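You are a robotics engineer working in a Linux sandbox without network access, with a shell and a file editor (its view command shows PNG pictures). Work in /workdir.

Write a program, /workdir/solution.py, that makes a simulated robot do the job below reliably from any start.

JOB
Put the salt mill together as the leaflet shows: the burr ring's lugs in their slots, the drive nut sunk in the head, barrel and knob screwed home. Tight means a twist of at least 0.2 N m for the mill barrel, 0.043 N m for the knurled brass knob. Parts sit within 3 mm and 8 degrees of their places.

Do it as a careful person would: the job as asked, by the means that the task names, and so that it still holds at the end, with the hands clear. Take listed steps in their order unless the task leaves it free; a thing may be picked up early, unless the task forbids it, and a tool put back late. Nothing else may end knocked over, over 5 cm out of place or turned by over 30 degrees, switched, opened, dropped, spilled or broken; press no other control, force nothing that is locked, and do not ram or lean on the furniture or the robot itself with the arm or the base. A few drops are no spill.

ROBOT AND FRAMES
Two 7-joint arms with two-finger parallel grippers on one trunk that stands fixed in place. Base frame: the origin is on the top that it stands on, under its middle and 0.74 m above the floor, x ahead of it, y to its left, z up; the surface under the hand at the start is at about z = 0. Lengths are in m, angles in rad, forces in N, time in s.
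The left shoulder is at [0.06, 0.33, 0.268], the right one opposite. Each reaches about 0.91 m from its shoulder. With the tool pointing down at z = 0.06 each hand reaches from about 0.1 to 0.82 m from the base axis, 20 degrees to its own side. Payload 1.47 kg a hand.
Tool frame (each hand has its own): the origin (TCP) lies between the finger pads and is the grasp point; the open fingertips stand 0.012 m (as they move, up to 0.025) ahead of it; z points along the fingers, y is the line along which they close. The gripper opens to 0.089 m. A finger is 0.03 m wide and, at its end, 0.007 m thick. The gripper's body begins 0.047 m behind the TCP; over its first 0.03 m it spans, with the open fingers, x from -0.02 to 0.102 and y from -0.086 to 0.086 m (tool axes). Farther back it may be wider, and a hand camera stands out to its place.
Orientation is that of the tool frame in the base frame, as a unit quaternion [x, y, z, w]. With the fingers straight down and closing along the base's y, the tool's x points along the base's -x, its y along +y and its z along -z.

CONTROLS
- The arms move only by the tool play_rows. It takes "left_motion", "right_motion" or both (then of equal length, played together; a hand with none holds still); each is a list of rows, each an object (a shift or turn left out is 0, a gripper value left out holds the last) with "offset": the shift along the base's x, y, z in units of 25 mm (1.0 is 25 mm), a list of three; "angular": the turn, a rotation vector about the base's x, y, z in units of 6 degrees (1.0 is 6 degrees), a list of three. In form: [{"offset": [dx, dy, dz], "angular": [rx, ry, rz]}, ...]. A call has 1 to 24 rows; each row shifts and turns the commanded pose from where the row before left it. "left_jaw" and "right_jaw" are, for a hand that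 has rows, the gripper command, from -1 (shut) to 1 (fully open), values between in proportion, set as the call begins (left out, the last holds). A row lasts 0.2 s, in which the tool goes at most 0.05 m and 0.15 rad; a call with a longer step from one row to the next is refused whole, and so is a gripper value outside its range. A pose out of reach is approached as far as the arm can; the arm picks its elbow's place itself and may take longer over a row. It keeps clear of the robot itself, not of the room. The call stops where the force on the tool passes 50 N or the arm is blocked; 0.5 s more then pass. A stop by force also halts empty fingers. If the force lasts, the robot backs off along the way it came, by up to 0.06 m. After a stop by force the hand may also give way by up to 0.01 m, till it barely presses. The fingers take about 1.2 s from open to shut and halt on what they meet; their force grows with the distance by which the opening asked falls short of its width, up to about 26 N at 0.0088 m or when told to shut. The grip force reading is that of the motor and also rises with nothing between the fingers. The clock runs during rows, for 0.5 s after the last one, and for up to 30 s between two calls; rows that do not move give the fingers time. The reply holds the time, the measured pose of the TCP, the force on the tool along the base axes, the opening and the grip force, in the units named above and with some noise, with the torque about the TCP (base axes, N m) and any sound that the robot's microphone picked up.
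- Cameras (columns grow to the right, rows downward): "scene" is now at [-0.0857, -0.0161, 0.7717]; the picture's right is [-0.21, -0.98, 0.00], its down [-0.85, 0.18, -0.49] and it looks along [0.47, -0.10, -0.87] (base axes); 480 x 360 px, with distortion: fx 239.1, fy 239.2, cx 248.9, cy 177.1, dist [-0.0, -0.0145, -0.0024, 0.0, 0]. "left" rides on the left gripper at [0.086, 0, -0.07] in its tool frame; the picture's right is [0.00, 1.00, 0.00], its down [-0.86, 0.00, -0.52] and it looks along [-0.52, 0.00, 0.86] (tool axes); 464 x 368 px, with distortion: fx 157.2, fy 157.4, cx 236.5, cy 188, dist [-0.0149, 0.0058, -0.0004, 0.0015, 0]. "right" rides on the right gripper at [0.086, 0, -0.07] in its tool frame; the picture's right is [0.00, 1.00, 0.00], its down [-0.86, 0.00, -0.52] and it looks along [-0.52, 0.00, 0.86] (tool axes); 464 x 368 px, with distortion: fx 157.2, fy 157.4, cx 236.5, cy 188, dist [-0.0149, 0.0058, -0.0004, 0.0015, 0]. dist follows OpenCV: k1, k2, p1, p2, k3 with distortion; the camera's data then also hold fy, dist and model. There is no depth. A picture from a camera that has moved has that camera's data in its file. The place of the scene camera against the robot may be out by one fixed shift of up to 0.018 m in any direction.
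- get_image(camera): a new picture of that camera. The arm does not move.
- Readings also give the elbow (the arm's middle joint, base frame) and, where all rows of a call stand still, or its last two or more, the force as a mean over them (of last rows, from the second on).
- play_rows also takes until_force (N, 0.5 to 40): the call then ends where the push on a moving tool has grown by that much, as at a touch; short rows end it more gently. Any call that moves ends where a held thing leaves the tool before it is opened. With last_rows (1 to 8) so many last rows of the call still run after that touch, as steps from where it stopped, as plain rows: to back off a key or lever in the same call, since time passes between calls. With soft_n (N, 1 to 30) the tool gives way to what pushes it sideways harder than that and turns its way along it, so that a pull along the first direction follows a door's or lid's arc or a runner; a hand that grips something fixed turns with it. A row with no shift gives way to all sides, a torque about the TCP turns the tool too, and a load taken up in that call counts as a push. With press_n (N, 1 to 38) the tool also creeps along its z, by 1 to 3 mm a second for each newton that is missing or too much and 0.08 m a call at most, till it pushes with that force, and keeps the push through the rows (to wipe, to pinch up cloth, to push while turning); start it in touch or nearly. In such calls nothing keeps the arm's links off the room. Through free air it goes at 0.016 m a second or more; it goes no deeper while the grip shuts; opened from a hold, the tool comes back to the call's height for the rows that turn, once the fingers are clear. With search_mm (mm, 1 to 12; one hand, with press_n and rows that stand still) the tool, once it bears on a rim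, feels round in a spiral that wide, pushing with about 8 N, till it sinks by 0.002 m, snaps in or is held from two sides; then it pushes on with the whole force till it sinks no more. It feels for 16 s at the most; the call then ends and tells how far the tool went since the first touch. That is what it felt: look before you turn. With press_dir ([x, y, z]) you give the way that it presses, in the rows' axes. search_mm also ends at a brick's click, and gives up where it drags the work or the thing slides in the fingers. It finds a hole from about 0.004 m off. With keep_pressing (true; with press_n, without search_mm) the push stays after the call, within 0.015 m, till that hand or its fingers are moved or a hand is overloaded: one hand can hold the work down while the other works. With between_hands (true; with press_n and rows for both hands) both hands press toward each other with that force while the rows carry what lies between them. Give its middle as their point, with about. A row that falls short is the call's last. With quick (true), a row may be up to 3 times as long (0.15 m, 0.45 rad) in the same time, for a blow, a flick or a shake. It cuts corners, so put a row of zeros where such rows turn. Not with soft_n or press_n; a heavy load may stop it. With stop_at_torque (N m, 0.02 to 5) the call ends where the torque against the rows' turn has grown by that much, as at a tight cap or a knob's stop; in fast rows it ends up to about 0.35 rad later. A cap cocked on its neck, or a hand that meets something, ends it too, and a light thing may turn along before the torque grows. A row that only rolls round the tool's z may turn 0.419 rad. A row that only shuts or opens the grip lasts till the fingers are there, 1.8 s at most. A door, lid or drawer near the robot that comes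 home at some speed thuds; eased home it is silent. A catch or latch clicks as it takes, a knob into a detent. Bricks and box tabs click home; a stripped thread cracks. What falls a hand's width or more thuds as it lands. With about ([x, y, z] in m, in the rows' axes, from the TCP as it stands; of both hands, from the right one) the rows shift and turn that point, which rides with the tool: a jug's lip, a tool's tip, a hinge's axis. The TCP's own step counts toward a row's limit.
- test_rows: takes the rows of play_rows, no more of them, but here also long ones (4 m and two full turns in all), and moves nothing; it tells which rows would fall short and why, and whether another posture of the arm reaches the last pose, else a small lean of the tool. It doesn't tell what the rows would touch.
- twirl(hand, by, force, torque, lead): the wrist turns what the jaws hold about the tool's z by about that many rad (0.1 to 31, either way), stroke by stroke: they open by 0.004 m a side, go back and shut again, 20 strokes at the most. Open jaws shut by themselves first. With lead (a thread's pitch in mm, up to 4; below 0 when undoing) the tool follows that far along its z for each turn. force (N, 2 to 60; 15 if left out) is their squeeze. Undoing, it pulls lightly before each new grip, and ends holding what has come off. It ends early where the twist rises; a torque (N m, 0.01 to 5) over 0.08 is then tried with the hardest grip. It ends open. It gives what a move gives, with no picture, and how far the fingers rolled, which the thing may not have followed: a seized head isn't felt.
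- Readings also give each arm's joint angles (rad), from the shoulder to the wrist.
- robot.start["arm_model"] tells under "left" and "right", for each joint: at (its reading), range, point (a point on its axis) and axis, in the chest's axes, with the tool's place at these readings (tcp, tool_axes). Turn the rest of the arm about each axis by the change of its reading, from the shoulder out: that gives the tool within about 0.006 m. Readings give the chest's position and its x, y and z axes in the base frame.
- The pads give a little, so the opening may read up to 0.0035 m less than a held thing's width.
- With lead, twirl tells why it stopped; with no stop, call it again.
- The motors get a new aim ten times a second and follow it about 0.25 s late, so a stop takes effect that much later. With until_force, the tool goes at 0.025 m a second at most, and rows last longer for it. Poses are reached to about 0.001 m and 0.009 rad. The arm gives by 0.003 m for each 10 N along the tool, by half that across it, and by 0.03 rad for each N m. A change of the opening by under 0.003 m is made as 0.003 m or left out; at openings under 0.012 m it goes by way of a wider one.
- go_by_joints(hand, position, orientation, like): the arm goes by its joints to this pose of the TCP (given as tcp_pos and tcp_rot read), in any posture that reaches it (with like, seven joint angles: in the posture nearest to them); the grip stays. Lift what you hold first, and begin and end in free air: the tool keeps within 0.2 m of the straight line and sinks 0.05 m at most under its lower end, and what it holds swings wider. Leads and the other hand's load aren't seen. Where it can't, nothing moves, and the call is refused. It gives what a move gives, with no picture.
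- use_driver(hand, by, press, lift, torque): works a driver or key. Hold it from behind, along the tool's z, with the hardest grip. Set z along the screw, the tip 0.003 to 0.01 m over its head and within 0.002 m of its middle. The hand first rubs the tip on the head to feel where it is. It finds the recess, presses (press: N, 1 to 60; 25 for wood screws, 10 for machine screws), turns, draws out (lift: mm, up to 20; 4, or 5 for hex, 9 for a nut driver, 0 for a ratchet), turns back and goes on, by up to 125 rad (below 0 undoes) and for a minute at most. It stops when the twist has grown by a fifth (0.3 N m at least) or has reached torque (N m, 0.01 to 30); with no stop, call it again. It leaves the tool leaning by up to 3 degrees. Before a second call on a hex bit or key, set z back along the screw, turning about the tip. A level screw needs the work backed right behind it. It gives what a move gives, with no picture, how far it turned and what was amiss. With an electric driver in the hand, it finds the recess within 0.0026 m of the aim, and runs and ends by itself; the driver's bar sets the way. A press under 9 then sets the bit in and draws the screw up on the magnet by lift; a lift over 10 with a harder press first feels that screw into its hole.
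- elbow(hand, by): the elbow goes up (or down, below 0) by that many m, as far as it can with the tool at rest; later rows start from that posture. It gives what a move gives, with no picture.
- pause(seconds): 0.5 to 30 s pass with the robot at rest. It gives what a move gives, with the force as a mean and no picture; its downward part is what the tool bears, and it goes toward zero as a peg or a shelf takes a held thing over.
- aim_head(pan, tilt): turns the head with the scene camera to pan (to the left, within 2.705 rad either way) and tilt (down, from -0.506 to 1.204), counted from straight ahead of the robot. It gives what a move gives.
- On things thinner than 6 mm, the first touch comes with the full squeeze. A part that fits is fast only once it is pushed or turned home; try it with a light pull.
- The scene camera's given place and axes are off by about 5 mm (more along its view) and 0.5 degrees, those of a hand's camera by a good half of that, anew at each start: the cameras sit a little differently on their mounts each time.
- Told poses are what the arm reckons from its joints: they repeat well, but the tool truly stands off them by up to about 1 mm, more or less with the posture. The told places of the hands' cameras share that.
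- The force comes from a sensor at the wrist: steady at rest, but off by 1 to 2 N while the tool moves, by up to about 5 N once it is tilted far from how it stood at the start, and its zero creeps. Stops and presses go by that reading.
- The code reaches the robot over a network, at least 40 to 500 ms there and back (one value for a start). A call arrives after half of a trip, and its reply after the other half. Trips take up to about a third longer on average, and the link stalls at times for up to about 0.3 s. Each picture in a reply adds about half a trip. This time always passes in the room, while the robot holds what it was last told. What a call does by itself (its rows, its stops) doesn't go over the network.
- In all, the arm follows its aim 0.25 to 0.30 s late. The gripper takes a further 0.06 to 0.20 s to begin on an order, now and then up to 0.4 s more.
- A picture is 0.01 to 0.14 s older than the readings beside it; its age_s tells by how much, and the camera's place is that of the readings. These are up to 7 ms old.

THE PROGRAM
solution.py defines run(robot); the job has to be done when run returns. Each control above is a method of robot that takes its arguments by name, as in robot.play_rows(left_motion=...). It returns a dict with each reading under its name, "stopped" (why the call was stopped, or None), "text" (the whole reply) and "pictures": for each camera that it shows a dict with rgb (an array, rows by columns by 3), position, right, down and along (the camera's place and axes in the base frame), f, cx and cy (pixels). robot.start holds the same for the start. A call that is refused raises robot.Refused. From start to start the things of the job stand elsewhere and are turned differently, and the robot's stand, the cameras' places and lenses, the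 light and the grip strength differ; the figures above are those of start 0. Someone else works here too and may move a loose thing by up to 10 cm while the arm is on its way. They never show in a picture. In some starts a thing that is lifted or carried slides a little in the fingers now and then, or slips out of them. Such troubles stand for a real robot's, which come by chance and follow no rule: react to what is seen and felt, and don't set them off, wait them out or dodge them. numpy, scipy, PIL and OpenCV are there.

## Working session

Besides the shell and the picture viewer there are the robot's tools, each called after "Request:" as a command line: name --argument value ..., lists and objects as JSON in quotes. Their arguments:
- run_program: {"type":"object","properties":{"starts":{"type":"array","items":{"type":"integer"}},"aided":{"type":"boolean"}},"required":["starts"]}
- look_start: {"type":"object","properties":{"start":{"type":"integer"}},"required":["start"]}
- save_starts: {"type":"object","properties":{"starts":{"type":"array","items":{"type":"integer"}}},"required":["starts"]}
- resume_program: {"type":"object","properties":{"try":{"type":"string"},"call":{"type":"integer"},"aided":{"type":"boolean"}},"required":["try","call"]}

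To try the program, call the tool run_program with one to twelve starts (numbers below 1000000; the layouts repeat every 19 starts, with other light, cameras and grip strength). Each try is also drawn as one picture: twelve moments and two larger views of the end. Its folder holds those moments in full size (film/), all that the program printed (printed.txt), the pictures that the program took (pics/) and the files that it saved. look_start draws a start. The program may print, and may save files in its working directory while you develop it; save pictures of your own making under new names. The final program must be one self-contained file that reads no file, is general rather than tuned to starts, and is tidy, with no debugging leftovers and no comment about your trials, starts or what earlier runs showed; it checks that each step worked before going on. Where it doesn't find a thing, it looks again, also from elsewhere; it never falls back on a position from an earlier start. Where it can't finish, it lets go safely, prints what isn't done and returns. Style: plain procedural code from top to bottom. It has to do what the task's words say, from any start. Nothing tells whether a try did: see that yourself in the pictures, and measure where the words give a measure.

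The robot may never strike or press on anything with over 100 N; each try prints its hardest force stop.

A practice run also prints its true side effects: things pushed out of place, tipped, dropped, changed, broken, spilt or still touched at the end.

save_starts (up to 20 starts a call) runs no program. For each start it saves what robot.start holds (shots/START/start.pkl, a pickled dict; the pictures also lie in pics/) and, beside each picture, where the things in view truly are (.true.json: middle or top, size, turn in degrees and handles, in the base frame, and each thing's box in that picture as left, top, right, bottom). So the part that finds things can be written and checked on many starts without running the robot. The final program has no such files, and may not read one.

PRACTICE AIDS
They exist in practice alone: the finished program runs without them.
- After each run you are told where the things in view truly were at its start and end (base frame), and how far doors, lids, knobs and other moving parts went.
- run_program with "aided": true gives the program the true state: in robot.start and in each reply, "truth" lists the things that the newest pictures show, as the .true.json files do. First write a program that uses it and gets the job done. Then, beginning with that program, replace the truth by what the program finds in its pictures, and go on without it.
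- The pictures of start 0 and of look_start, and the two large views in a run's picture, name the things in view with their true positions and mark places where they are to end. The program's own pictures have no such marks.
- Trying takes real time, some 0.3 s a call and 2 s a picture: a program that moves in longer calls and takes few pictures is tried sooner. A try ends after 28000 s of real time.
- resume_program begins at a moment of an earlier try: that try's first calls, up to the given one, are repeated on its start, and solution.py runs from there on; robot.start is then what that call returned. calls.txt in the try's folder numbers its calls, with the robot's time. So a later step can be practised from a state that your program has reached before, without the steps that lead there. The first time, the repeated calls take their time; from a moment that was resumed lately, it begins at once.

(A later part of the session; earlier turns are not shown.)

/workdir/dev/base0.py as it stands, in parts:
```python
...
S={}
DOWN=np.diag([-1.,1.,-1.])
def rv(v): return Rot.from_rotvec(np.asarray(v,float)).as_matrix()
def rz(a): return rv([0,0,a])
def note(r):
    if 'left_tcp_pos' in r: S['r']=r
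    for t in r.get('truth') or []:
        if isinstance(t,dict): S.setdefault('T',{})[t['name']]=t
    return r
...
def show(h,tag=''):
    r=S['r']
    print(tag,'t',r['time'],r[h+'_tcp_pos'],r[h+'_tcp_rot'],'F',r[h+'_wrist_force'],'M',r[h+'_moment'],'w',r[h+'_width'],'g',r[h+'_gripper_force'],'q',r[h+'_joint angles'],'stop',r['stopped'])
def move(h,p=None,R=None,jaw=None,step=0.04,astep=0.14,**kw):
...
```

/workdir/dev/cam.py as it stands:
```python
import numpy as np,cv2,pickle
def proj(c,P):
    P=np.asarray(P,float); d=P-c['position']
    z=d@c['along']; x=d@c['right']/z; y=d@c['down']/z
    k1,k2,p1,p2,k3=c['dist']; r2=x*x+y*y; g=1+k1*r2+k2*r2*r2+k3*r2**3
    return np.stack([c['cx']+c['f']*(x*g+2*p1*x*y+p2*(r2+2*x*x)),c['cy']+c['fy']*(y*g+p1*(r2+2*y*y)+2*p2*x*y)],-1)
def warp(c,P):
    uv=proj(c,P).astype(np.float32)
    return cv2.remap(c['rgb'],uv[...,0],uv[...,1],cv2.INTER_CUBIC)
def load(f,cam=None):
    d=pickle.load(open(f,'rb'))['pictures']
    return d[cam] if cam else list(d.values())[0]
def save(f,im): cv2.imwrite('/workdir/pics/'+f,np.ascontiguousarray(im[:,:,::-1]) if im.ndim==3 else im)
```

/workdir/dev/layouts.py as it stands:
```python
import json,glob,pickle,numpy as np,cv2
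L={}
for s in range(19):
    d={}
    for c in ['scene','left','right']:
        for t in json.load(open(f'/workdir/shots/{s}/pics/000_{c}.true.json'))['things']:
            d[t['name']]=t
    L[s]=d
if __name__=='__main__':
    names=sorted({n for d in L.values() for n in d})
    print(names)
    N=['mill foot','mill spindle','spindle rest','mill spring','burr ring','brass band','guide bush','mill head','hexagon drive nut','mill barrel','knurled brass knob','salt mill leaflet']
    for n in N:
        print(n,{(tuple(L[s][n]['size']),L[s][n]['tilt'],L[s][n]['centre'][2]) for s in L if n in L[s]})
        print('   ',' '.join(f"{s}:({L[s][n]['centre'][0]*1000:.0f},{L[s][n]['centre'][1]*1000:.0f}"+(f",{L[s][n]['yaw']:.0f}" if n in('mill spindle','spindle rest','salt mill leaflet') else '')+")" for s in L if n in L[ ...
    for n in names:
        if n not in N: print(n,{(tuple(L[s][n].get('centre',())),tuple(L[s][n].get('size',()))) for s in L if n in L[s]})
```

Request:
run_program --starts '[0]' --aided true

```text
start 0: the program ran to its end; ended at 87 s after 74 calls; force stops 0; side effects: none; picture: runs/005_start0/film.png
truly, at the start (base frame, m): mill foot middle [0.5, 0.178, 0.015], turned -23.0 degrees; mill spindle middle [0.396, -0.207, 0.027], turned -107.0 degrees; mill spring middle [0.41, -0.037, 0.012], turned -108.0 degrees; burr ring middle [0.464, 0.008, 0.014], turned 114.0 degrees; brass band middle [0.236, -0.08, 0.004], turned 24.0 degrees; guide bush middle [0.316, -0.023, 0.009], turned 103.0 degrees; mill head middle [0.319, 0.084, 0.019], turned -83.0 degrees; hexagon drive nut middle [0.42, 0.15, 0.007], turned 132.0 degrees; mill barrel middle [0.216, -0.285, 0.049], turned 62.0 degrees; knurled brass knob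 middle [0.304, -0.081, 0.01], turned 160.0 degrees; salt mill leaflet middle [0.616, -0.119, 0.133], turned -87.0 degrees; spindle rest middle [0.384, -0.246, 0.014], turned -107.0 degrees; hinge pin middle [0.345, 0.282, 0.02], turned -79.0 degrees; pin rest middle [0.345, 0.3, 0.01], turned -90.0 degrees; pin cap middle [0.345, 0.334, 0.02], turned 67.0 degrees; ball knob middle [0.25, 0.31, 0.015], turned -90.0 degrees
truly, at the end (base frame, m): mill foot middle [0.5, 0.178, 0.015], turned -23.0 degrees; mill spindle middle [0.396, -0.207, 0.027], turned -107.0 degrees; mill spring middle [0.41, -0.037, 0.012], turned -108.0 degrees; burr ring middle [0.464, 0.008, 0.014], turned 114.0 degrees; brass band middle [0.236, -0.08, 0.004], turned 24.0 degrees; guide bush middle [0.316, -0.023, 0.009], turned 103.0 degrees; mill head middle [0.319, 0.084, 0.019], turned -83.0 degrees; hexagon drive nut middle [0.42, 0.15, 0.007], turned 132.0 degrees; mill barrel middle [0.216, -0.285, 0.049], turned 62.0 degrees; knurled brass knob middle [0.304, -0.081, 0.01], turned 160.0 degrees; salt mill leaflet middle [0.645, -0.118, 0.133], turned -92.0 degrees; hinge pin middle [0.345, 0.282, 0.02], turned -79.0 degrees; spindle rest middle [0.384, -0.246, 0.014], turned -107.0 degrees
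85, 2.744, 0.183, 0.316, -2.417] stop None
hexagon drive nut t 35.6 [0.5218, 0.1498, 0.0704] [-0.001, 0.991, 0.003, 0.132] F [-0.2, 0.4, 0.2] M [-0.04, -0.04, -0.03] w 0.0888 g 0.1 q [1.401, 0.874, -0.723, 1.52, 0.475, 0.766, -2.536] stop None
mill foot t 40.2 [0.6015, 0.1768, 0.0699] [0.0, 0.992, 0.002, 0.129] F [0.3, 0.4, 0.8] M [-0.05, 0.08, -0.03] w 0.0888 g 0.1 q [1.114, 1.133, -0.642, 0.963, 0.459, 0.993, -2.508] stop None
mill barrel t 48.0 [0.1522, -0.2643, 0.1682] [0.973, 0.191, -0.13, 0.022] F [0.2, -0.3, 0.0] M [0.05, 0.02, -0.02] w 0.0888 g 0.2 q [2.693, 1.552, -2.409, 2.908, 0.574, 1.934, -0.721] stop None
mill spindle t 55.7 [0.4965, -0.2064, 0.0694] [0.0, 0.991, 0.0, 0.131] F [-0.2, 0.1, -0.3] M [0.0, -0.05, 0.0] w 0.0888 g 0.1 q [2.412, -0.229, -2.185, 2.478, -0.738, 0.353, -2.276] stop None
spindle rest t 60.1 [0.4777, -0.2758, 0.0695] [0.0, 0.992, -0.003, 0.13] F [-0.2, 0.2, -0.1] M [-0.01, -0.04, -0.01] w 0.0888 g 0.1 q [2.67, -0.037, -2.56, 2.637, -0.241, 0.223, -2.806] stop None
time: 68.1
left_tcp_pos: [0.4712, 0.046, 0.3548]
left_tcp_rot: [0.539, -0.285, 0.701, 0.369]
left_wrist_force: [2.2, -0.5, 0.5]
left_moment: [0.08, -0.05, -0.24]
left_width: 0.0888
left_gripper_force: 0.0
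left_joint angles: [0.04, -0.286, 0.312, 2.697, 2.538, 1.283, -2.665]
left_elbow: [0.025, 0.315, 0.5631]
right_tcp_pos: [0.3505, -0.1998, 0.2001]
right_tcp_rot: [0.001, 1.0, 0.003, 0.0]
right_wrist_force: [-0.1, -0.2, 0.1]
right_moment: [0.04, -0.01, 0.0]
right_width: 0.0888
right_gripper_force: 0.0
right_joint angles: [2.894, 0.607, -2.539, 2.576, 0.374, 1.114, -3.046]
right_elbow: [-0.0601, -0.2689, 0.533]
chest position: [0.0001, -0.0, 0.268]
chest axes: [[1.0, 0.0, 0.0], [0.0, 1.0, 0.0], [0.0, 0.0, 1.0]]
head pan, tilt: [-0.213, 1.063]
 t 71.2 [0.5327, -0.0456, 0.35] [-0.297, 0.955, 0.001, 0.001] F [-0.2, 0.1, -0.1] M [-0.02, -0.03, 0.0] w 0.0888 g 0.1 q [2.869, -0.478, -2.004, 1.332, -0.429, 1.59, -2.936] stop None
 t 75.5 [0.5043, -0.0041, 0.3902] [-0.294, 0.956, -0.001, -0.001] F [-0.1, -0.1, -0.3] M [0.02, -0.02, -0.01] w 0.0 g 21.2 q [2.998, -0.599, -1.841, 1.138, -0.59, 1.784, -2.775] stop None
 t 81.9 [0.5334, -0.0448, 0.3496] [0.466, 0.885, 0.0, -0.001] F [-0.3, 0.1, 0.0] M [-0.02, -0.03, 0.0] w 0.0888 g 0.0 q [2.883, -0.485, -2.009, 1.319, -0.435, 1.6, -1.361] stop None
 t 86.1 [0.5039, -0.0041, 0.3904] [0.466, 0.885, 0.0, -0.001] F [0.0, 0.0, 0.0] M [0.01, -0.01, 0.0] w 0.0 g 20.7 q [3.033, -0.534, -1.965, 1.147, -0.496, 1.749, -1.255] stop None
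```

```bash
cd /workdir; cat > dev/v1.py <<'E'
import sys; sys.path.insert(0,'/workdir/dev')
from cam import *
from layouts import L
D='runs/005_start0/'
names=['burr ring','mill spring','guide bush','mill head','knurled brass knob','brass band','hexagon drive nut','mill foot','mill barrel']
ims=[]
for n in names:
    c=load(D+'top_'+n.split()[-1]+'.pkl'); u,v=proj(c,L[0][n]['centre']); 
    r=64 if L[0][n]['size'][0]>0.05 else 40 if L[0][n]['size'][0]>0.03 else 25
    im=cv2.getRectSubPix(c['rgb'],(2*r,2*r),(round(u)+.5,round(v)+.5))
    ims.append(cv2.resize(im,(400,400),interpolation=cv2.INTER_CUBIC))
save('tops.png',np.vstack([np.hstack(ims[i*3:i*3+3]) for i in range(3)]))
save('sp.png',cv2.resize(np.vstack([load(D+'top_spindle.pkl')['rgb'][:130],load(D+'top_rest.pkl')['rgb'][:130]]),None,fx=3,fy=3,interpolation=cv2.INTER_CUBIC))
save('grip.png',cv2.resize(np.vstack([np.hstack([load(D+f'grip_{k}_{s}.pkl')['rgb'] for k in (0,1)]) for s in('open','shut')]),None,fx=1.6,fy=1.6,interpolation=cv2.INTER_CUBIC))
E
python3 dev/v1.py
```

```text
(no output)
```

View /workdir/pics/tops.png

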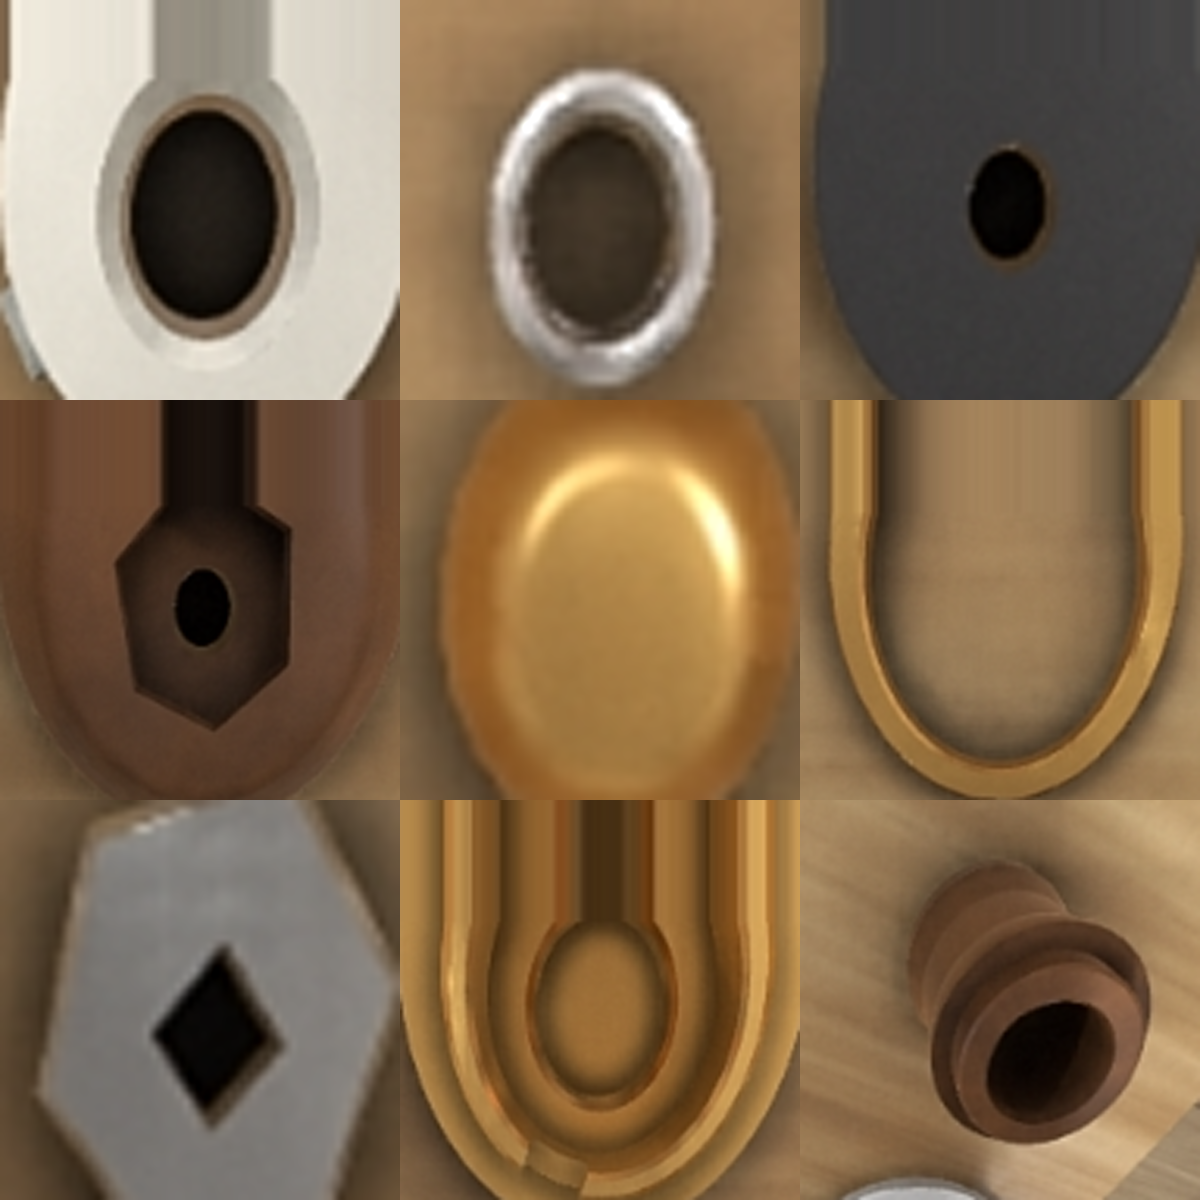

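View /workdir/pics/sp.png

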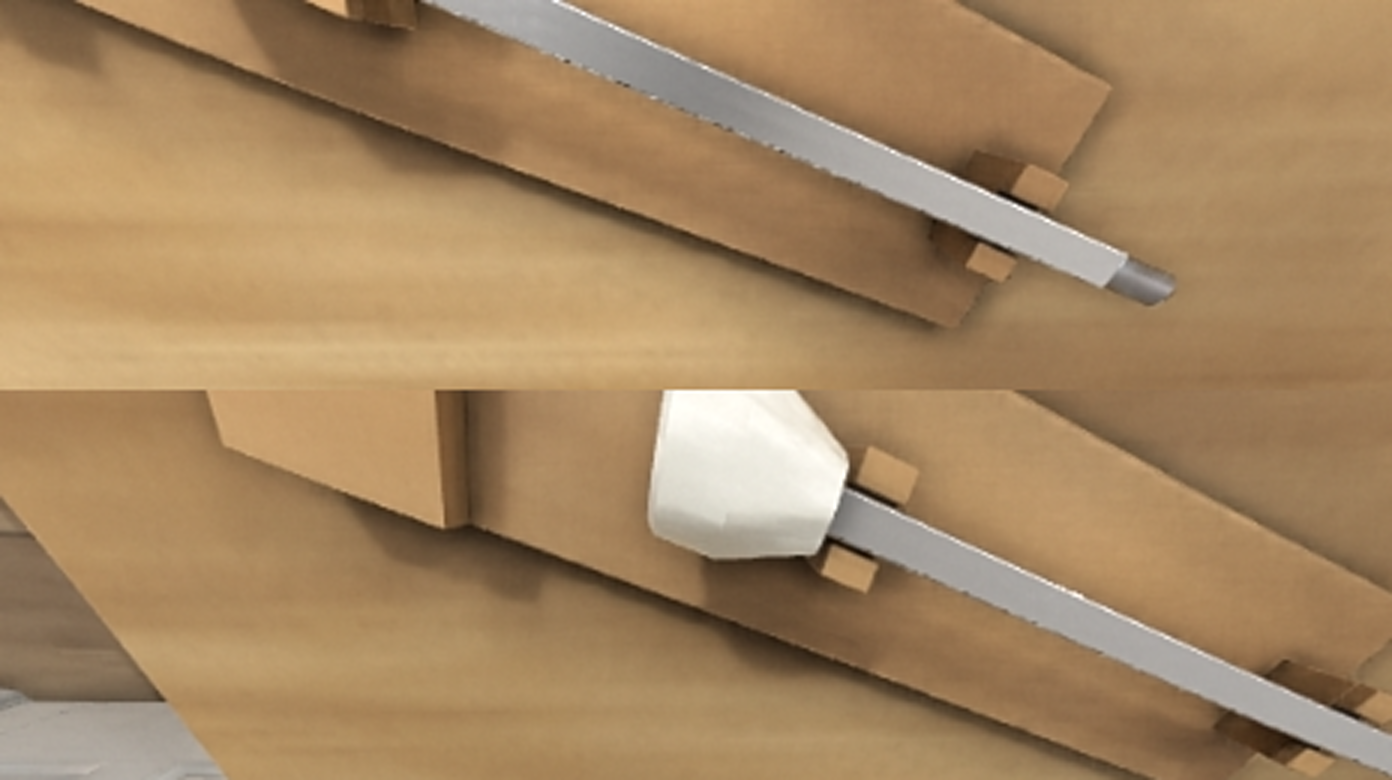

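View /workdir/pics/grip.png

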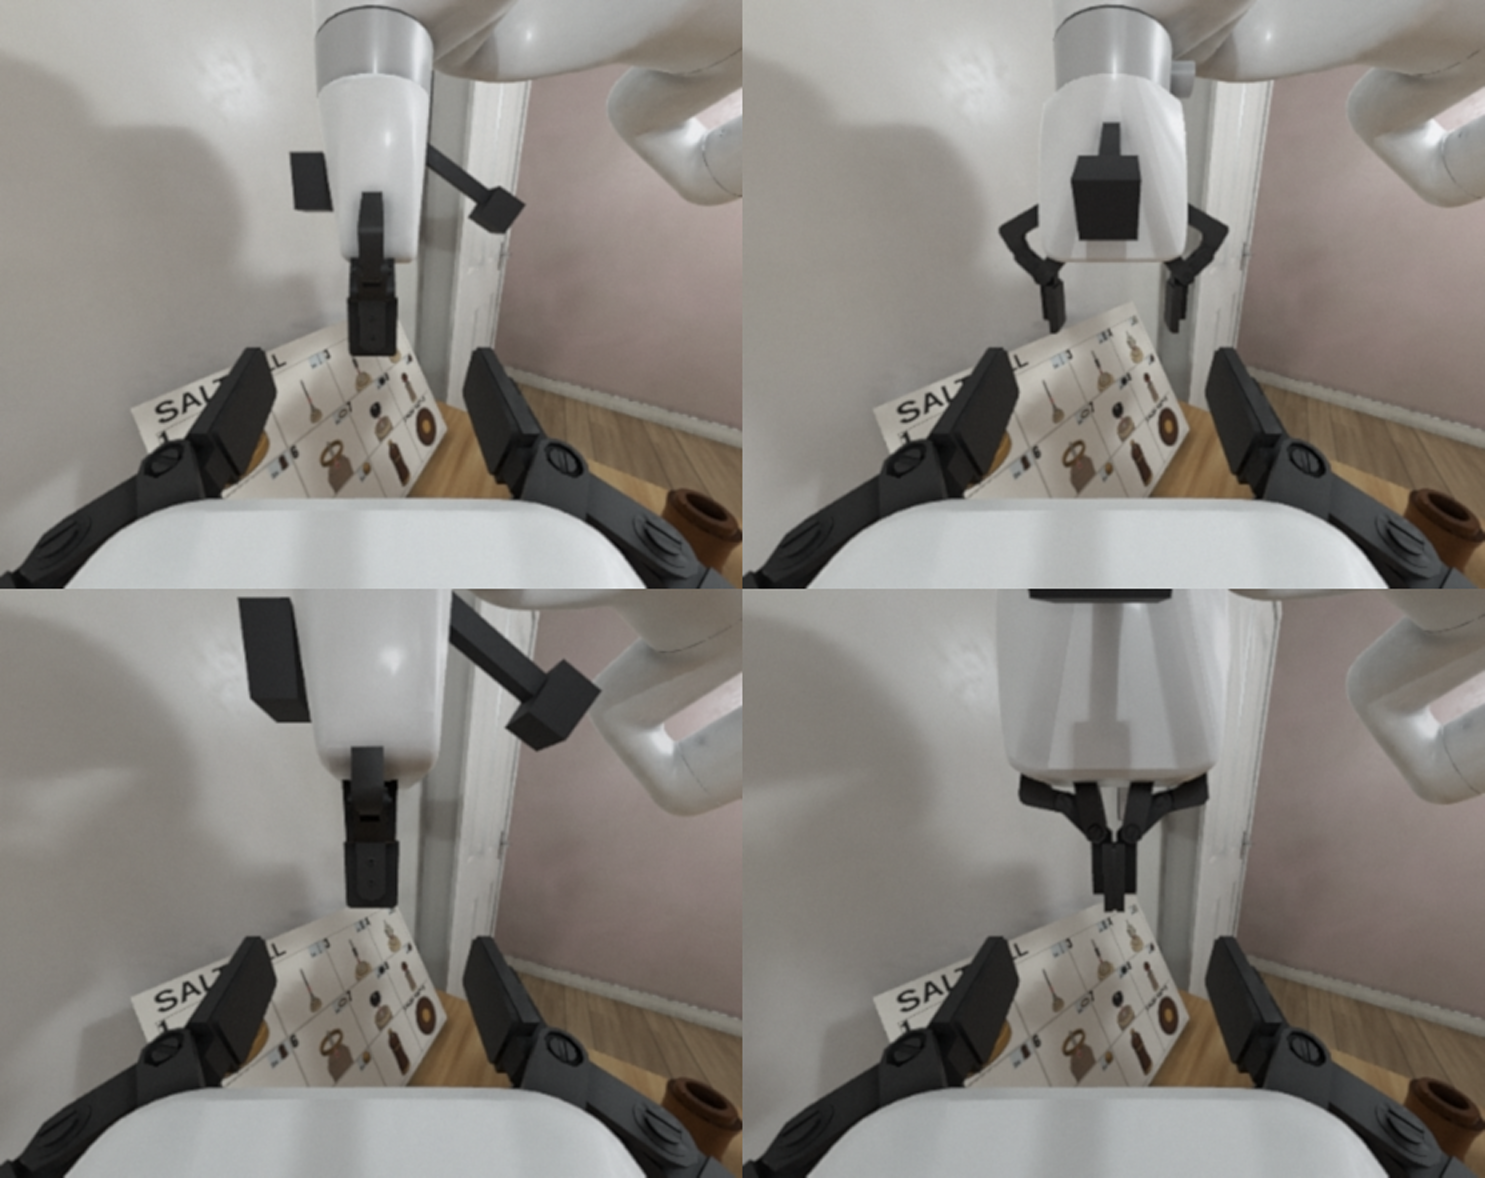

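```bash
cd /workdir; cat >> dev/cam.py <<'E'
def plane(c,o,eu,ev,ur,vr,res,gridmm=10):
    """rectified view; u to the right, v down; ranges in mm"""
    U,V=np.meshgrid(np.arange(ur[0],ur[1],res),np.arange(vr[0],vr[1],res))
    im=warp(c,np.asarray(o)+U[...,None]*np.asarray(eu)/1000+V[...,None]*np.asarray(ev)/1000).copy()
    if gridmm:
        g=im.copy()
        for u in range(int(np.ceil(ur[0]/gridmm))*gridmm,int(ur[1]),gridmm):
            x=int(round((u-ur[0])/res)); cv2.line(g,(x,0),(x,im.shape[0]),(0,255,255),1)
        for v in range(int(np.ceil(vr[0]/gridmm))*gridmm,int(vr[1]),gridmm):
            y=int(round((v-vr[0])/res)); cv2.line(g,(0,y),(im.shape[1],y),(0,255,255),1)
        im=cv2.addWeighted(im,.75,g,.25,0)
        for u in range(int(np.ceil(ur[0]/gridmm))*gridmm,int(ur[1]),gridmm):
            cv2.putText(im,str(u),(int((u-ur[0])/res)+1,10),0,.33,(255,0,0),1)
        for v in range(int(np.ceil(vr[0]/gridmm))*gridmm,int(vr[1]),gridmm):
            cv2.putText(im,str(v),(0,int((v-vr[0])/res)-1),0,.33,(255,0,0),1)
    return im
from scipy.spatial.transform import Rotation as Rot
def tcp(r,h): return np.array(r[h+'_tcp_pos']),Rot.from_quat(r[h+'_tcp_rot']).as_matrix()
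def tile(ims,n):
    h=max(i.shape[0] for i in ims); w=max(i.shape[1] for i in ims)
    ims=[np.pad(i if i.ndim==3 else np.dstack([i]*3),((0,h-i.shape[0]),(0,w-i.shape[1]),(0,0))) for i in ims]
    while len(ims)%n: ims.append(ims[0]*0)
    return np.vstack([np.hstack(ims[i:i+n]) for i in range(0,len(ims),n)])
E
cat > dev/v2.py <<'E'
import sys; sys.path.insert(0,'/workdir/dev')
from cam import *
D='runs/005_start0/'
ims=[]
for k,s in((0,'open'),(1,'open'),(0,'shut'),(1,'shut')):
    c=load(D+f'grip_{k}_{s}.pkl'); p,R=tcp(pickle.load(open(D+f'grip_{k}_{s}_r.pkl','rb')),'right')
    ims.append(plane(c,p,R[:,k],R[:,2],(-70,120) if k==0 else (-95,95),(-170,35),0.3))
save('grip2.png',tile(ims,2))
E
python3 dev/v2.py
```

```text
(no output)
```

View /workdir/pics/grip2.png

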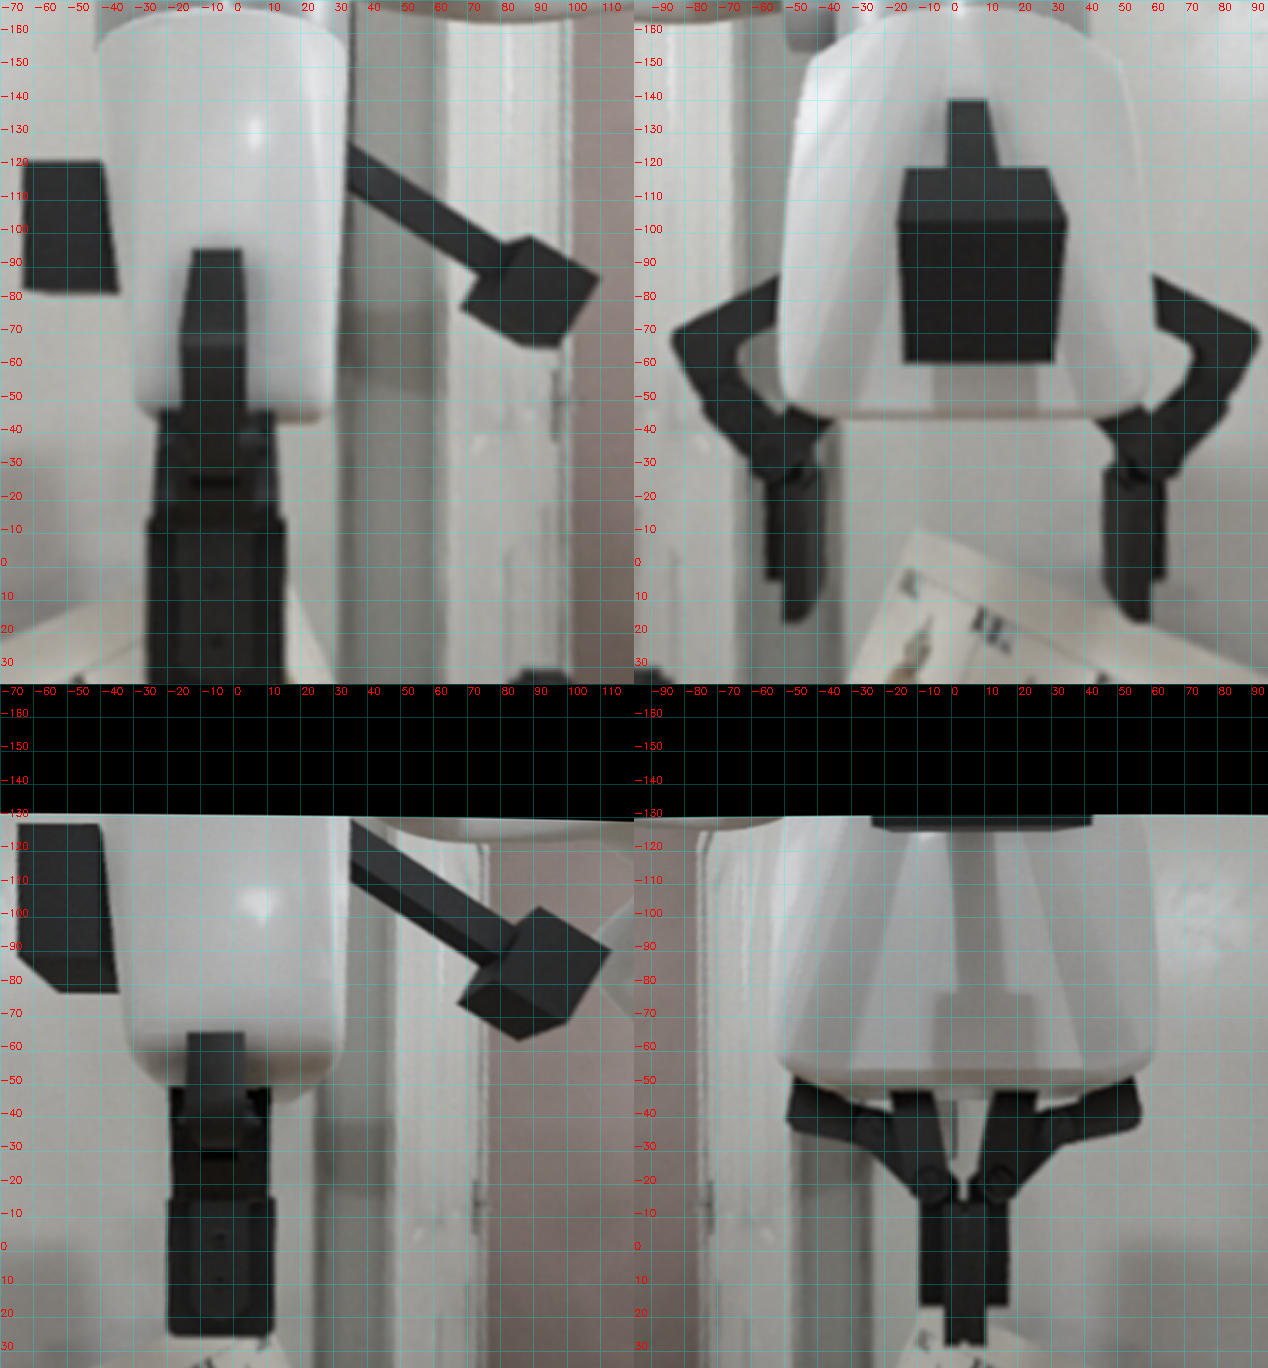

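```bash
cd /workdir; cat >> dev/base0.py <<'E'
CAM=np.array([0.086,0,-0.07])
def hold(h,jaw=None,n=1,**kw):
    a={h+'_motion':[{}]*n}
    if jaw is not None: a[h+'_jaw']=jaw
    return note(S['robot'].play_rows(**a,**kw))
def jw(w): return float(np.clip(w/0.0445-1,-1,1))
def snap(c,name):
    r=note(S['robot'].get_image(camera=c))
    pickle.dump({**S['r'],**r},open(name+'.pkl','wb'))
    return r['pictures'][c]
def goj(h,p,R,like=None):
    kw={} if like is None else {'like':list(like)}
    return note(S['robot'].go_by_joints(hand=h,position=list(p),orientation=list(Rot.from_matrix(R).as_quat()),**kw))
E
cat dev/base0.py > solution.py; cat >> solution.py <<'E'
def run(robot):
    S['robot']=robot; note(robot.start)
    T=dict(S['T'])
    move('left',[0.35,0.35,0.35])
    a=np.radians(20)
    z=np.array([0,-np.cos(a),np.sin(a)]); x=np.array([0,np.sin(a),np.cos(a)]); RL=np.column_stack([x,np.cross(z,x),z])
    RL=rz(0.5)@RL
    camL=np.array([0.36,0.14,0.40])
    d=rz(0.5)@[0,-1,0]
    goj('right',[0.35,-0.2,0.25],DOWN,[0.4,-0.3,0,2.3,0,1.2,-2.7]); show('right')
    names=['burr ring','mill spring','guide bush','mill head','knurled brass knob','brass band','hexagon drive nut','mill foot','mill barrel']
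    for n in names:
        k=n.split()[-1]
        c=np.array(T[n]['centre']); top=T[n]['foot_top_z'][1]; w=min(T[n]['size'][:2])
        yaw={'ring':np.radians(114-180),'nut':np.radians(132-90-120),'barrel':-2.86,'foot':-0.5}.get(k,-1.5)
        R=rz(yaw)@DOWN
        zt={'ring':0.02,'spring':0.017,'bush':0.012,'head':0.008,'knob':0.009,'band':0.003,'nut':0.008,'foot':0.010,'barrel':0.075}[k]
        p=np.array([c[0],c[1],zt+0.024])
        goj('left',[0.3,0.45,0.35],DOWN)
        goj('right',[c[0],c[1],0.2],R,[np.arctan2(c[1]+.33,c[0]-.06),0,0,2,0,1.2,-1]); show('right',k)
        hold('right',jw(w+0.02)); show('right','open')
        move('right',p+[0,0,0.03],R); hold('right'); snap('right','above_'+k)
        move('right',p,R); hold('right'); show('right','at'); print('  want',p)
        hold('right',jw(w-0.004) if k=='spring' else -1); show('right','shut')
        move('right',[c[0],c[1],0.25],R); hold('right',n=3); show('right','lifted'); snap('right','held_'+k)
        dist={'barrel':0.13,'foot':0.1,'head':0.1,'band':0.1}.get(k,0.085)
        q=camL+d*dist+[0,0,0.0 if k!='barrel' else 0.05]
        R1=rz(0.5-np.pi/2)@DOWN
        R1=rz(0.5+np.pi/2-2*np.pi)@DOWN
        goj('right',q+d*0.1,R1,[0.7,0,0,2,0,1.2,1.5]); show('right')
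        goj('left',camL-RL@CAM,RL); show('left')
        move('right',q,R1); hold('right'); show('right'); snap('left','side_'+k)
        move('right',q+d*0.1,R1)
        R2=R1@rv([0,-np.radians(85),0])
        q2=camL+d*(dist+{'barrel':0.05}.get(k,0.015))
        goj('right',q2+d*0.08,R2); move('right',q2,R2); hold('right'); show('right'); snap('left','under_'+k)
        move('right',q2+d*0.08,R2)
        goj('left',[0.3,0.45,0.35],DOWN)
        goj('right',[c[0],c[1],0.25],R,[np.arctan2(c[1]+.33,c[0]-.06),0,0,2,0,1.2,-1])
        move('right',p+[0,0,0.02],R); move('right',p+[0,0,0.001],R); hold('right',jw(w+0.02)); move('right',[c[0],c[1],0.2],R)
E
```

```text
(no output)
```

Request:
run_program --starts '[0]' --aided true

```text
start 0: the program crashed; ended at 94 s after 56 calls; force stops 0; side effects: sm spring is still touched; picture: runs/006_start0/film.png
truly, at the start (base frame, m): mill foot middle [0.5, 0.178, 0.015], turned -23.0 degrees; mill spindle middle [0.396, -0.207, 0.027], turned -107.0 degrees; mill spring middle [0.41, -0.037, 0.012], turned -108.0 degrees; burr ring middle [0.464, 0.008, 0.014], turned 114.0 degrees; brass band middle [0.236, -0.08, 0.004], turned 24.0 degrees; guide bush middle [0.316, -0.023, 0.009], turned 103.0 degrees; mill head middle [0.319, 0.084, 0.019], turned -83.0 degrees; hexagon drive nut middle [0.42, 0.15, 0.007], turned 132.0 degrees; mill barrel middle [0.216, -0.285, 0.049], turned 62.0 degrees; knurled brass knob middle [0.304, -0.081, 0.01], turned 160.0 degrees; salt mill leaflet middle [0.616, -0.119, 0.133], turned -87.0 degrees; spindle rest middle [0.384, -0.246, 0.014], turned -107.0 degrees; hinge pin middle [0.345, 0.282, 0.02], turned -79.0 degrees; pin rest middle [0.345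, 0.3, 0.01], turned -90.0 degrees; pin cap middle [0.345, 0.334, 0.02], turned 67.0 degrees; ball knob middle [0.25, 0.31, 0.015], turned -90.0 degrees
truly, at the end (base frame, m): mill spindle middle [0.396, -0.207, 0.027], turned -107.0 degrees; mill spring middle [0.433, 0.007, 0.397], turned 42.0 degrees; burr ring middle [0.449, 0.077, 0.014], turned 108.0 degrees; brass band middle [0.236, -0.08, 0.004], turned 24.0 degrees; guide bush middle [0.316, -0.023, 0.009], turned 103.0 degrees; mill head middle [0.319, 0.084, 0.019], turned -83.0 degrees; mill barrel middle [0.216, -0.285, 0.049], turned 62.0 degrees; knurled brass knob middle [0.304, -0.081, 0.01], turned 160.0 degrees; green press stand middle [0.416, 0.46, 0.08], turned -90.0 degrees; press lever middle [0.36, 0.585, 0.031], turned -90.0 degrees; salt mill leaflet middle [0.616, -0.119, 0.133], turned -87.0 degrees; juice cup middle [0.26, 0.695, 0.031], turned -90.0 degrees; citrus press leaflet middle [0.624, 0.49, 0.133], turned -90.0 degrees; juice funnel middle [0.417, 0.685, 0.016], turned -180.0 degrees
0.953] stop None
open t 58.5 [0.4096, -0.0372, 0.2003] [0.681, 0.733, 0.001, -0.001] F [-0.2, 0.1, 0.0] M [-0.01, -0.03, -0.01] w 0.0307 g 0.1 q [0.49, -0.017, 0.204, 2.143, 0.007, 1.012, -0.953] stop None
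at t 62.7 [0.4098, -0.037, 0.0411] [0.683, 0.731, -0.001, 0.0] F [-0.3, 0.1, -0.1] M [0.0, -0.04, 0.0] w 0.0307 g 0.1 q [0.503, 0.286, 0.192, 2.292, -0.099, 0.574, -0.867] stop None
  want [ 0.41  -0.037  0.041]
shut t 64.6 [0.4098, -0.037, 0.041] [0.683, 0.731, -0.002, 0.0] F [-0.3, 0.0, -0.2] M [0.01, -0.04, 0.0] w 0.0124 g 10.2 q [0.503, 0.286, 0.192, 2.292, -0.099, 0.574, -0.867] stop None
lifted t 67.8 [0.4097, -0.0376, 0.2495] [0.68, 0.733, 0.001, 0.001] F [-0.2, 0.2, -0.3] M [-0.01, -0.03, -0.01] w 0.0124 g 15.4 q [0.466, -0.061, 0.225, 2.046, 0.014, 1.155, -0.962] stop None
 t 71.8 [0.4485, -0.0227, 0.4004] [0.86, -0.51, -0.002, -0.001] F [-0.2, -0.1, -0.1] M [0.02, -0.03, 0.0] w 0.0124 g 15.1 q [0.688, 0.098, -0.021, 1.429, 0.005, 1.614, 1.737] stop None
 t 77.8 [0.4059, 0.0562, 0.3433] [0.495, -0.293, 0.704, 0.417] F [2.3, -0.6, 0.7] M [0.1, -0.07, -0.29] w 0.0888 g 0.0 q [-0.017, -0.386, 0.346, 2.901, 2.496, 1.529, -2.651] stop None
 t 79.9 [0.4011, 0.0654, 0.3995] [0.859, -0.512, 0.003, 0.0] F [-0.1, 0.0, -0.3] M [0.02, -0.01, -0.01] w 0.0124 g 14.8 q [0.803, 0.201, 0.07, 1.299, -0.021, 1.641, 1.946] stop None
 t 86.7 [0.4082, 0.0519, 0.4002] [0.634, -0.375, -0.582, -0.345] F [-1.3, 1.4, -0.6] M [0.1, -0.01, -0.05] w 0.0124 g 15.0 q [2.262, -0.522, -1.677, 1.962, 1.04, 1.258, 1.187] stop None
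Traceback (most recent call last):
  File "solution.py", line 86, in run
    goj('right',[c[0],c[1],0.25],R,[np.arctan2(c[1]+.33,c[0]-.06),0,0,2,0,1.2,-1])
    ~~~^^^^^^^^^^^^^^^^^^^^^^^^^^^^^^^^^^^^^^^^^^^^^^^^^^^^^^^^^^^^^^^^^^^^^^^^^^^
  File "solution.py", line 47, in goj
    return note(S['robot'].go_by_joints(hand=h,position=list(p),orientation=list(Rot.from_matrix(R).as_quat()),**kw))
                ~~~~~~~~~~~~~~~~~~~~~~~^^^^^^^^^^^^^^^^^^^^^^^^^^^^^^^^^^^^^^^^^^^^^^^^^^^^^^^^^^^^^^^^^^^^^^^^^^^^^
Refused: it found no way there; nothing moved
```

```bash
cd /workdir; head -12 runs/006_start0/printed.txt | cut -c1-230; cat > dev/v3.py <<'E'
import sys,glob; sys.path.insert(0,'/workdir/dev')
from cam import *
D=sys.argv[1]
save('v.png',tile([load(f'{D}/{p}_{k}.pkl')['rgb'] for k in sys.argv[2:] for p in('above','held','side','under')],4))
E
python3 dev/v3.py runs/006_start0 ring spring
```

```text
 t 4.6 [0.3502, -0.2005, 0.25] [-0.001, 1.0, 0.001, 0.001] F [-0.1, 0.1, 0.0] M [0.0, 0.0, 0.01] w 0.0888 g 0.2 q [0.431, -0.543, -0.01, 2.477, -0.005, 1.206, -2.717] stop None
ring t 8.2 [0.4641, 0.0083, 0.1995] [0.544, 0.839, 0.0, 0.0] F [-0.3, 0.2, 0.1] M [-0.02, -0.04, 0.0] w 0.0888 g 0.0 q [0.51, 0.218, 0.204, 1.859, -0.051, 1.07, -1.258] stop None
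open t 9.7 [0.464, 0.008, 0.1995] [0.543, 0.84, 0.0, 0.0] F [-0.1, 0.0, 0.0] M [0.0, -0.02, 0.01] w 0.052 g 0.0 q [0.51, 0.216, 0.204, 1.861, -0.051, 1.07, -1.26] stop None
at t 13.9 [0.4643, 0.0081, 0.0445] [0.543, 0.84, 0.0, 0.0] F [-0.1, -0.1, 0.0] M [0.02, -0.01, 0.0] w 0.052 g 0.1 q [0.52, 0.459, 0.185, 2.007, -0.129, 0.686, -1.206] stop None
  want [0.464 0.008 0.044]
shut t 15.6 [0.4643, 0.0081, 0.0445] [0.543, 0.84, 0.0, 0.0] F [-0.1, -0.1, 0.0] M [0.01, -0.02, 0.0] w 0.0 g 21.7 q [0.52, 0.459, 0.185, 2.007, -0.129, 0.686, -1.206] stop None
lifted t 18.9 [0.4642, 0.0081, 0.2487] [0.547, 0.837, 0.001, 0.001] F [-0.1, 0.1, 0.0] M [0.0, 0.0, 0.0] w 0.0 g 21.2 q [0.476, 0.182, 0.239, 1.763, -0.045, 1.201, -1.255] stop None
 t 23.3 [0.4487, -0.0222, 0.4006] [0.86, -0.51, 0.001, -0.001] F [0.0, -0.1, -0.2] M [0.03, 0.0, -0.01] w 0.0 g 20.9 q [0.593, 0.096, 0.084, 1.429, -0.009, 1.613, 1.745] stop None
 t 28.3 [0.4055, 0.056, 0.3431] [0.492, -0.292, 0.705, 0.419] F [1.6, -0.8, 0.4] M [0.05, -0.06, -0.18] w 0.0888 g 0.1 q [0.768, -0.384, -0.466, 2.871, 2.368, 1.36, -2.841] stop None
 t 30.4 [0.4004, 0.0654, 0.3994] [0.86, -0.511, 0.0, 0.0] F [-0.1, -0.2, 0.1] M [0.03, -0.02, -0.01] w 0.0 g 21.7 q [0.714, 0.202, 0.175, 1.302, -0.035, 1.641, 1.953] stop None
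 t 38.2 [0.4075, 0.0512, 0.4002] [0.634, -0.377, -0.581, -0.345] F [-1.3, 1.3, -0.5] M [0.08, -0.01, -0.06] w 0.0 g 21.5 q [2.251, -0.517, -1.67, 1.969, 1.045, 1.255, 1.187] stop None
spring t 57.2 [0.4096, -0.0374, 0.2004] [0.681, 0.733, 0.002, -0.001] F [-0.1, 0.0, 0.1] M [0.01, -0.02, 0.0] w 0.052 g 0.1 q [0.49, -0.017, 0.204, 2.145, 0.007, 1.012, -0.953] stop None
```

View /workdir/pics/v.png

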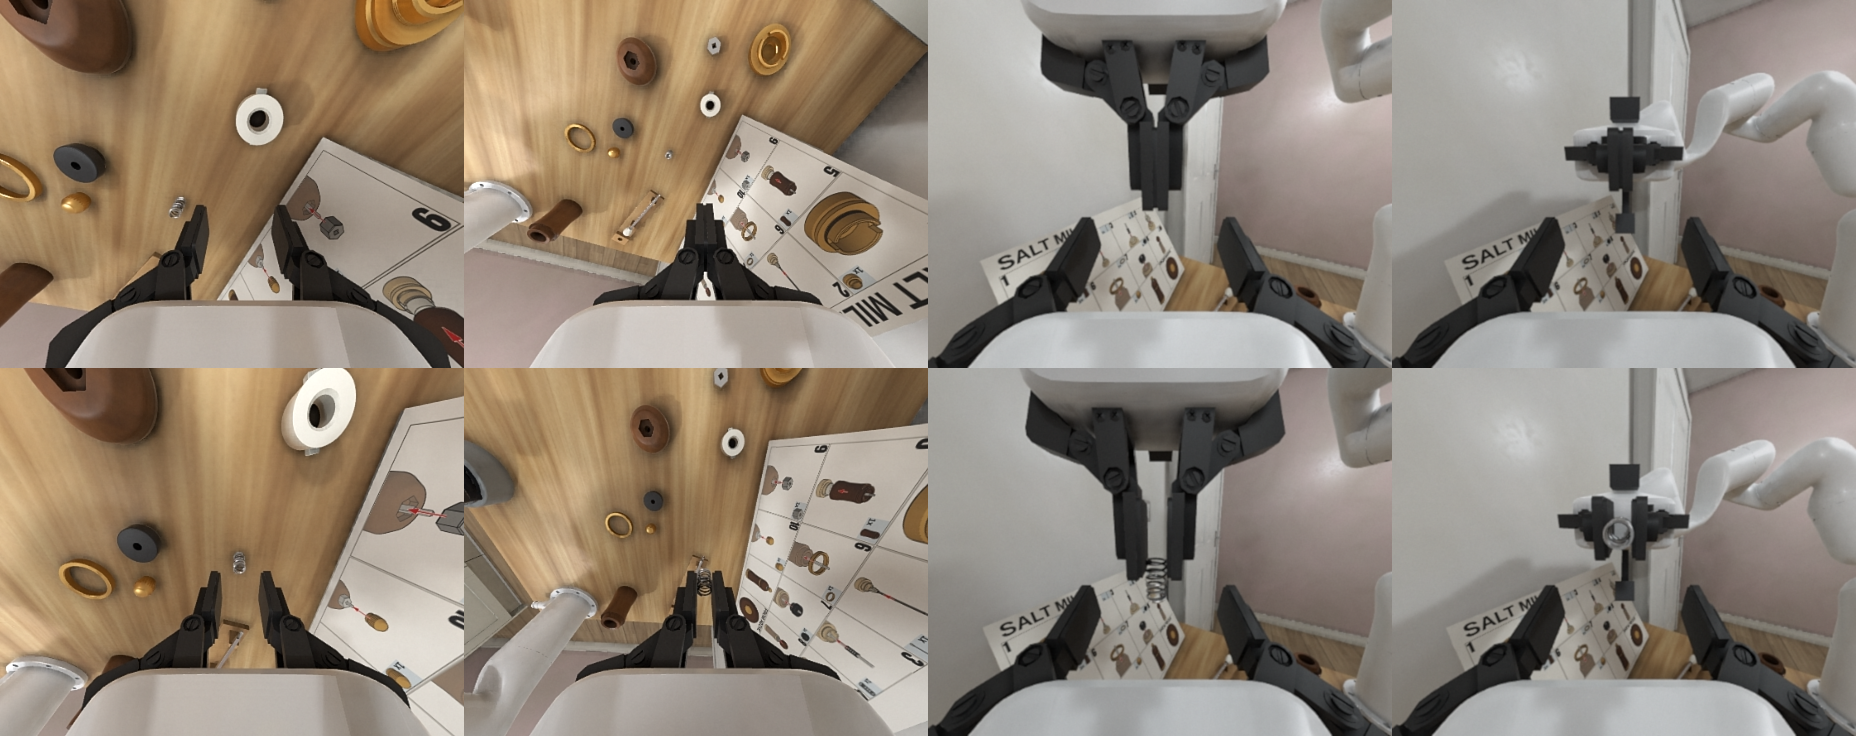

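```bash
cd /workdir; python3 - <<'E'
s=open('solution.py').read()
s=s.replace("""snap('right','above_'+k)
""","""snap('right','above_'+k)
        if np.linalg.norm(np.array(S['T'][n]['centre'])-c)>0.003:
            c=np.array(S['T'][n]['centre']); p[:2]=c[:2]; move('right',p+[0,0,0.03],R); hold('right'); snap('right','above_'+k)
""").replace("""        move('right',q2+d*0.08,R2)
        goj('left',[0.3,0.45,0.35],DOWN)
""","""        move('right',q2+d*0.1,R2); move('right',q2+d*0.1,R1)
        goj('left',[0.3,0.45,0.35],DOWN)
""").replace("goj('right',q2+d*0.08,R2);","move('right',q2+d*0.1,R2);")
open('solution.py','w').write(s)
E
```

```text
(no output)
```

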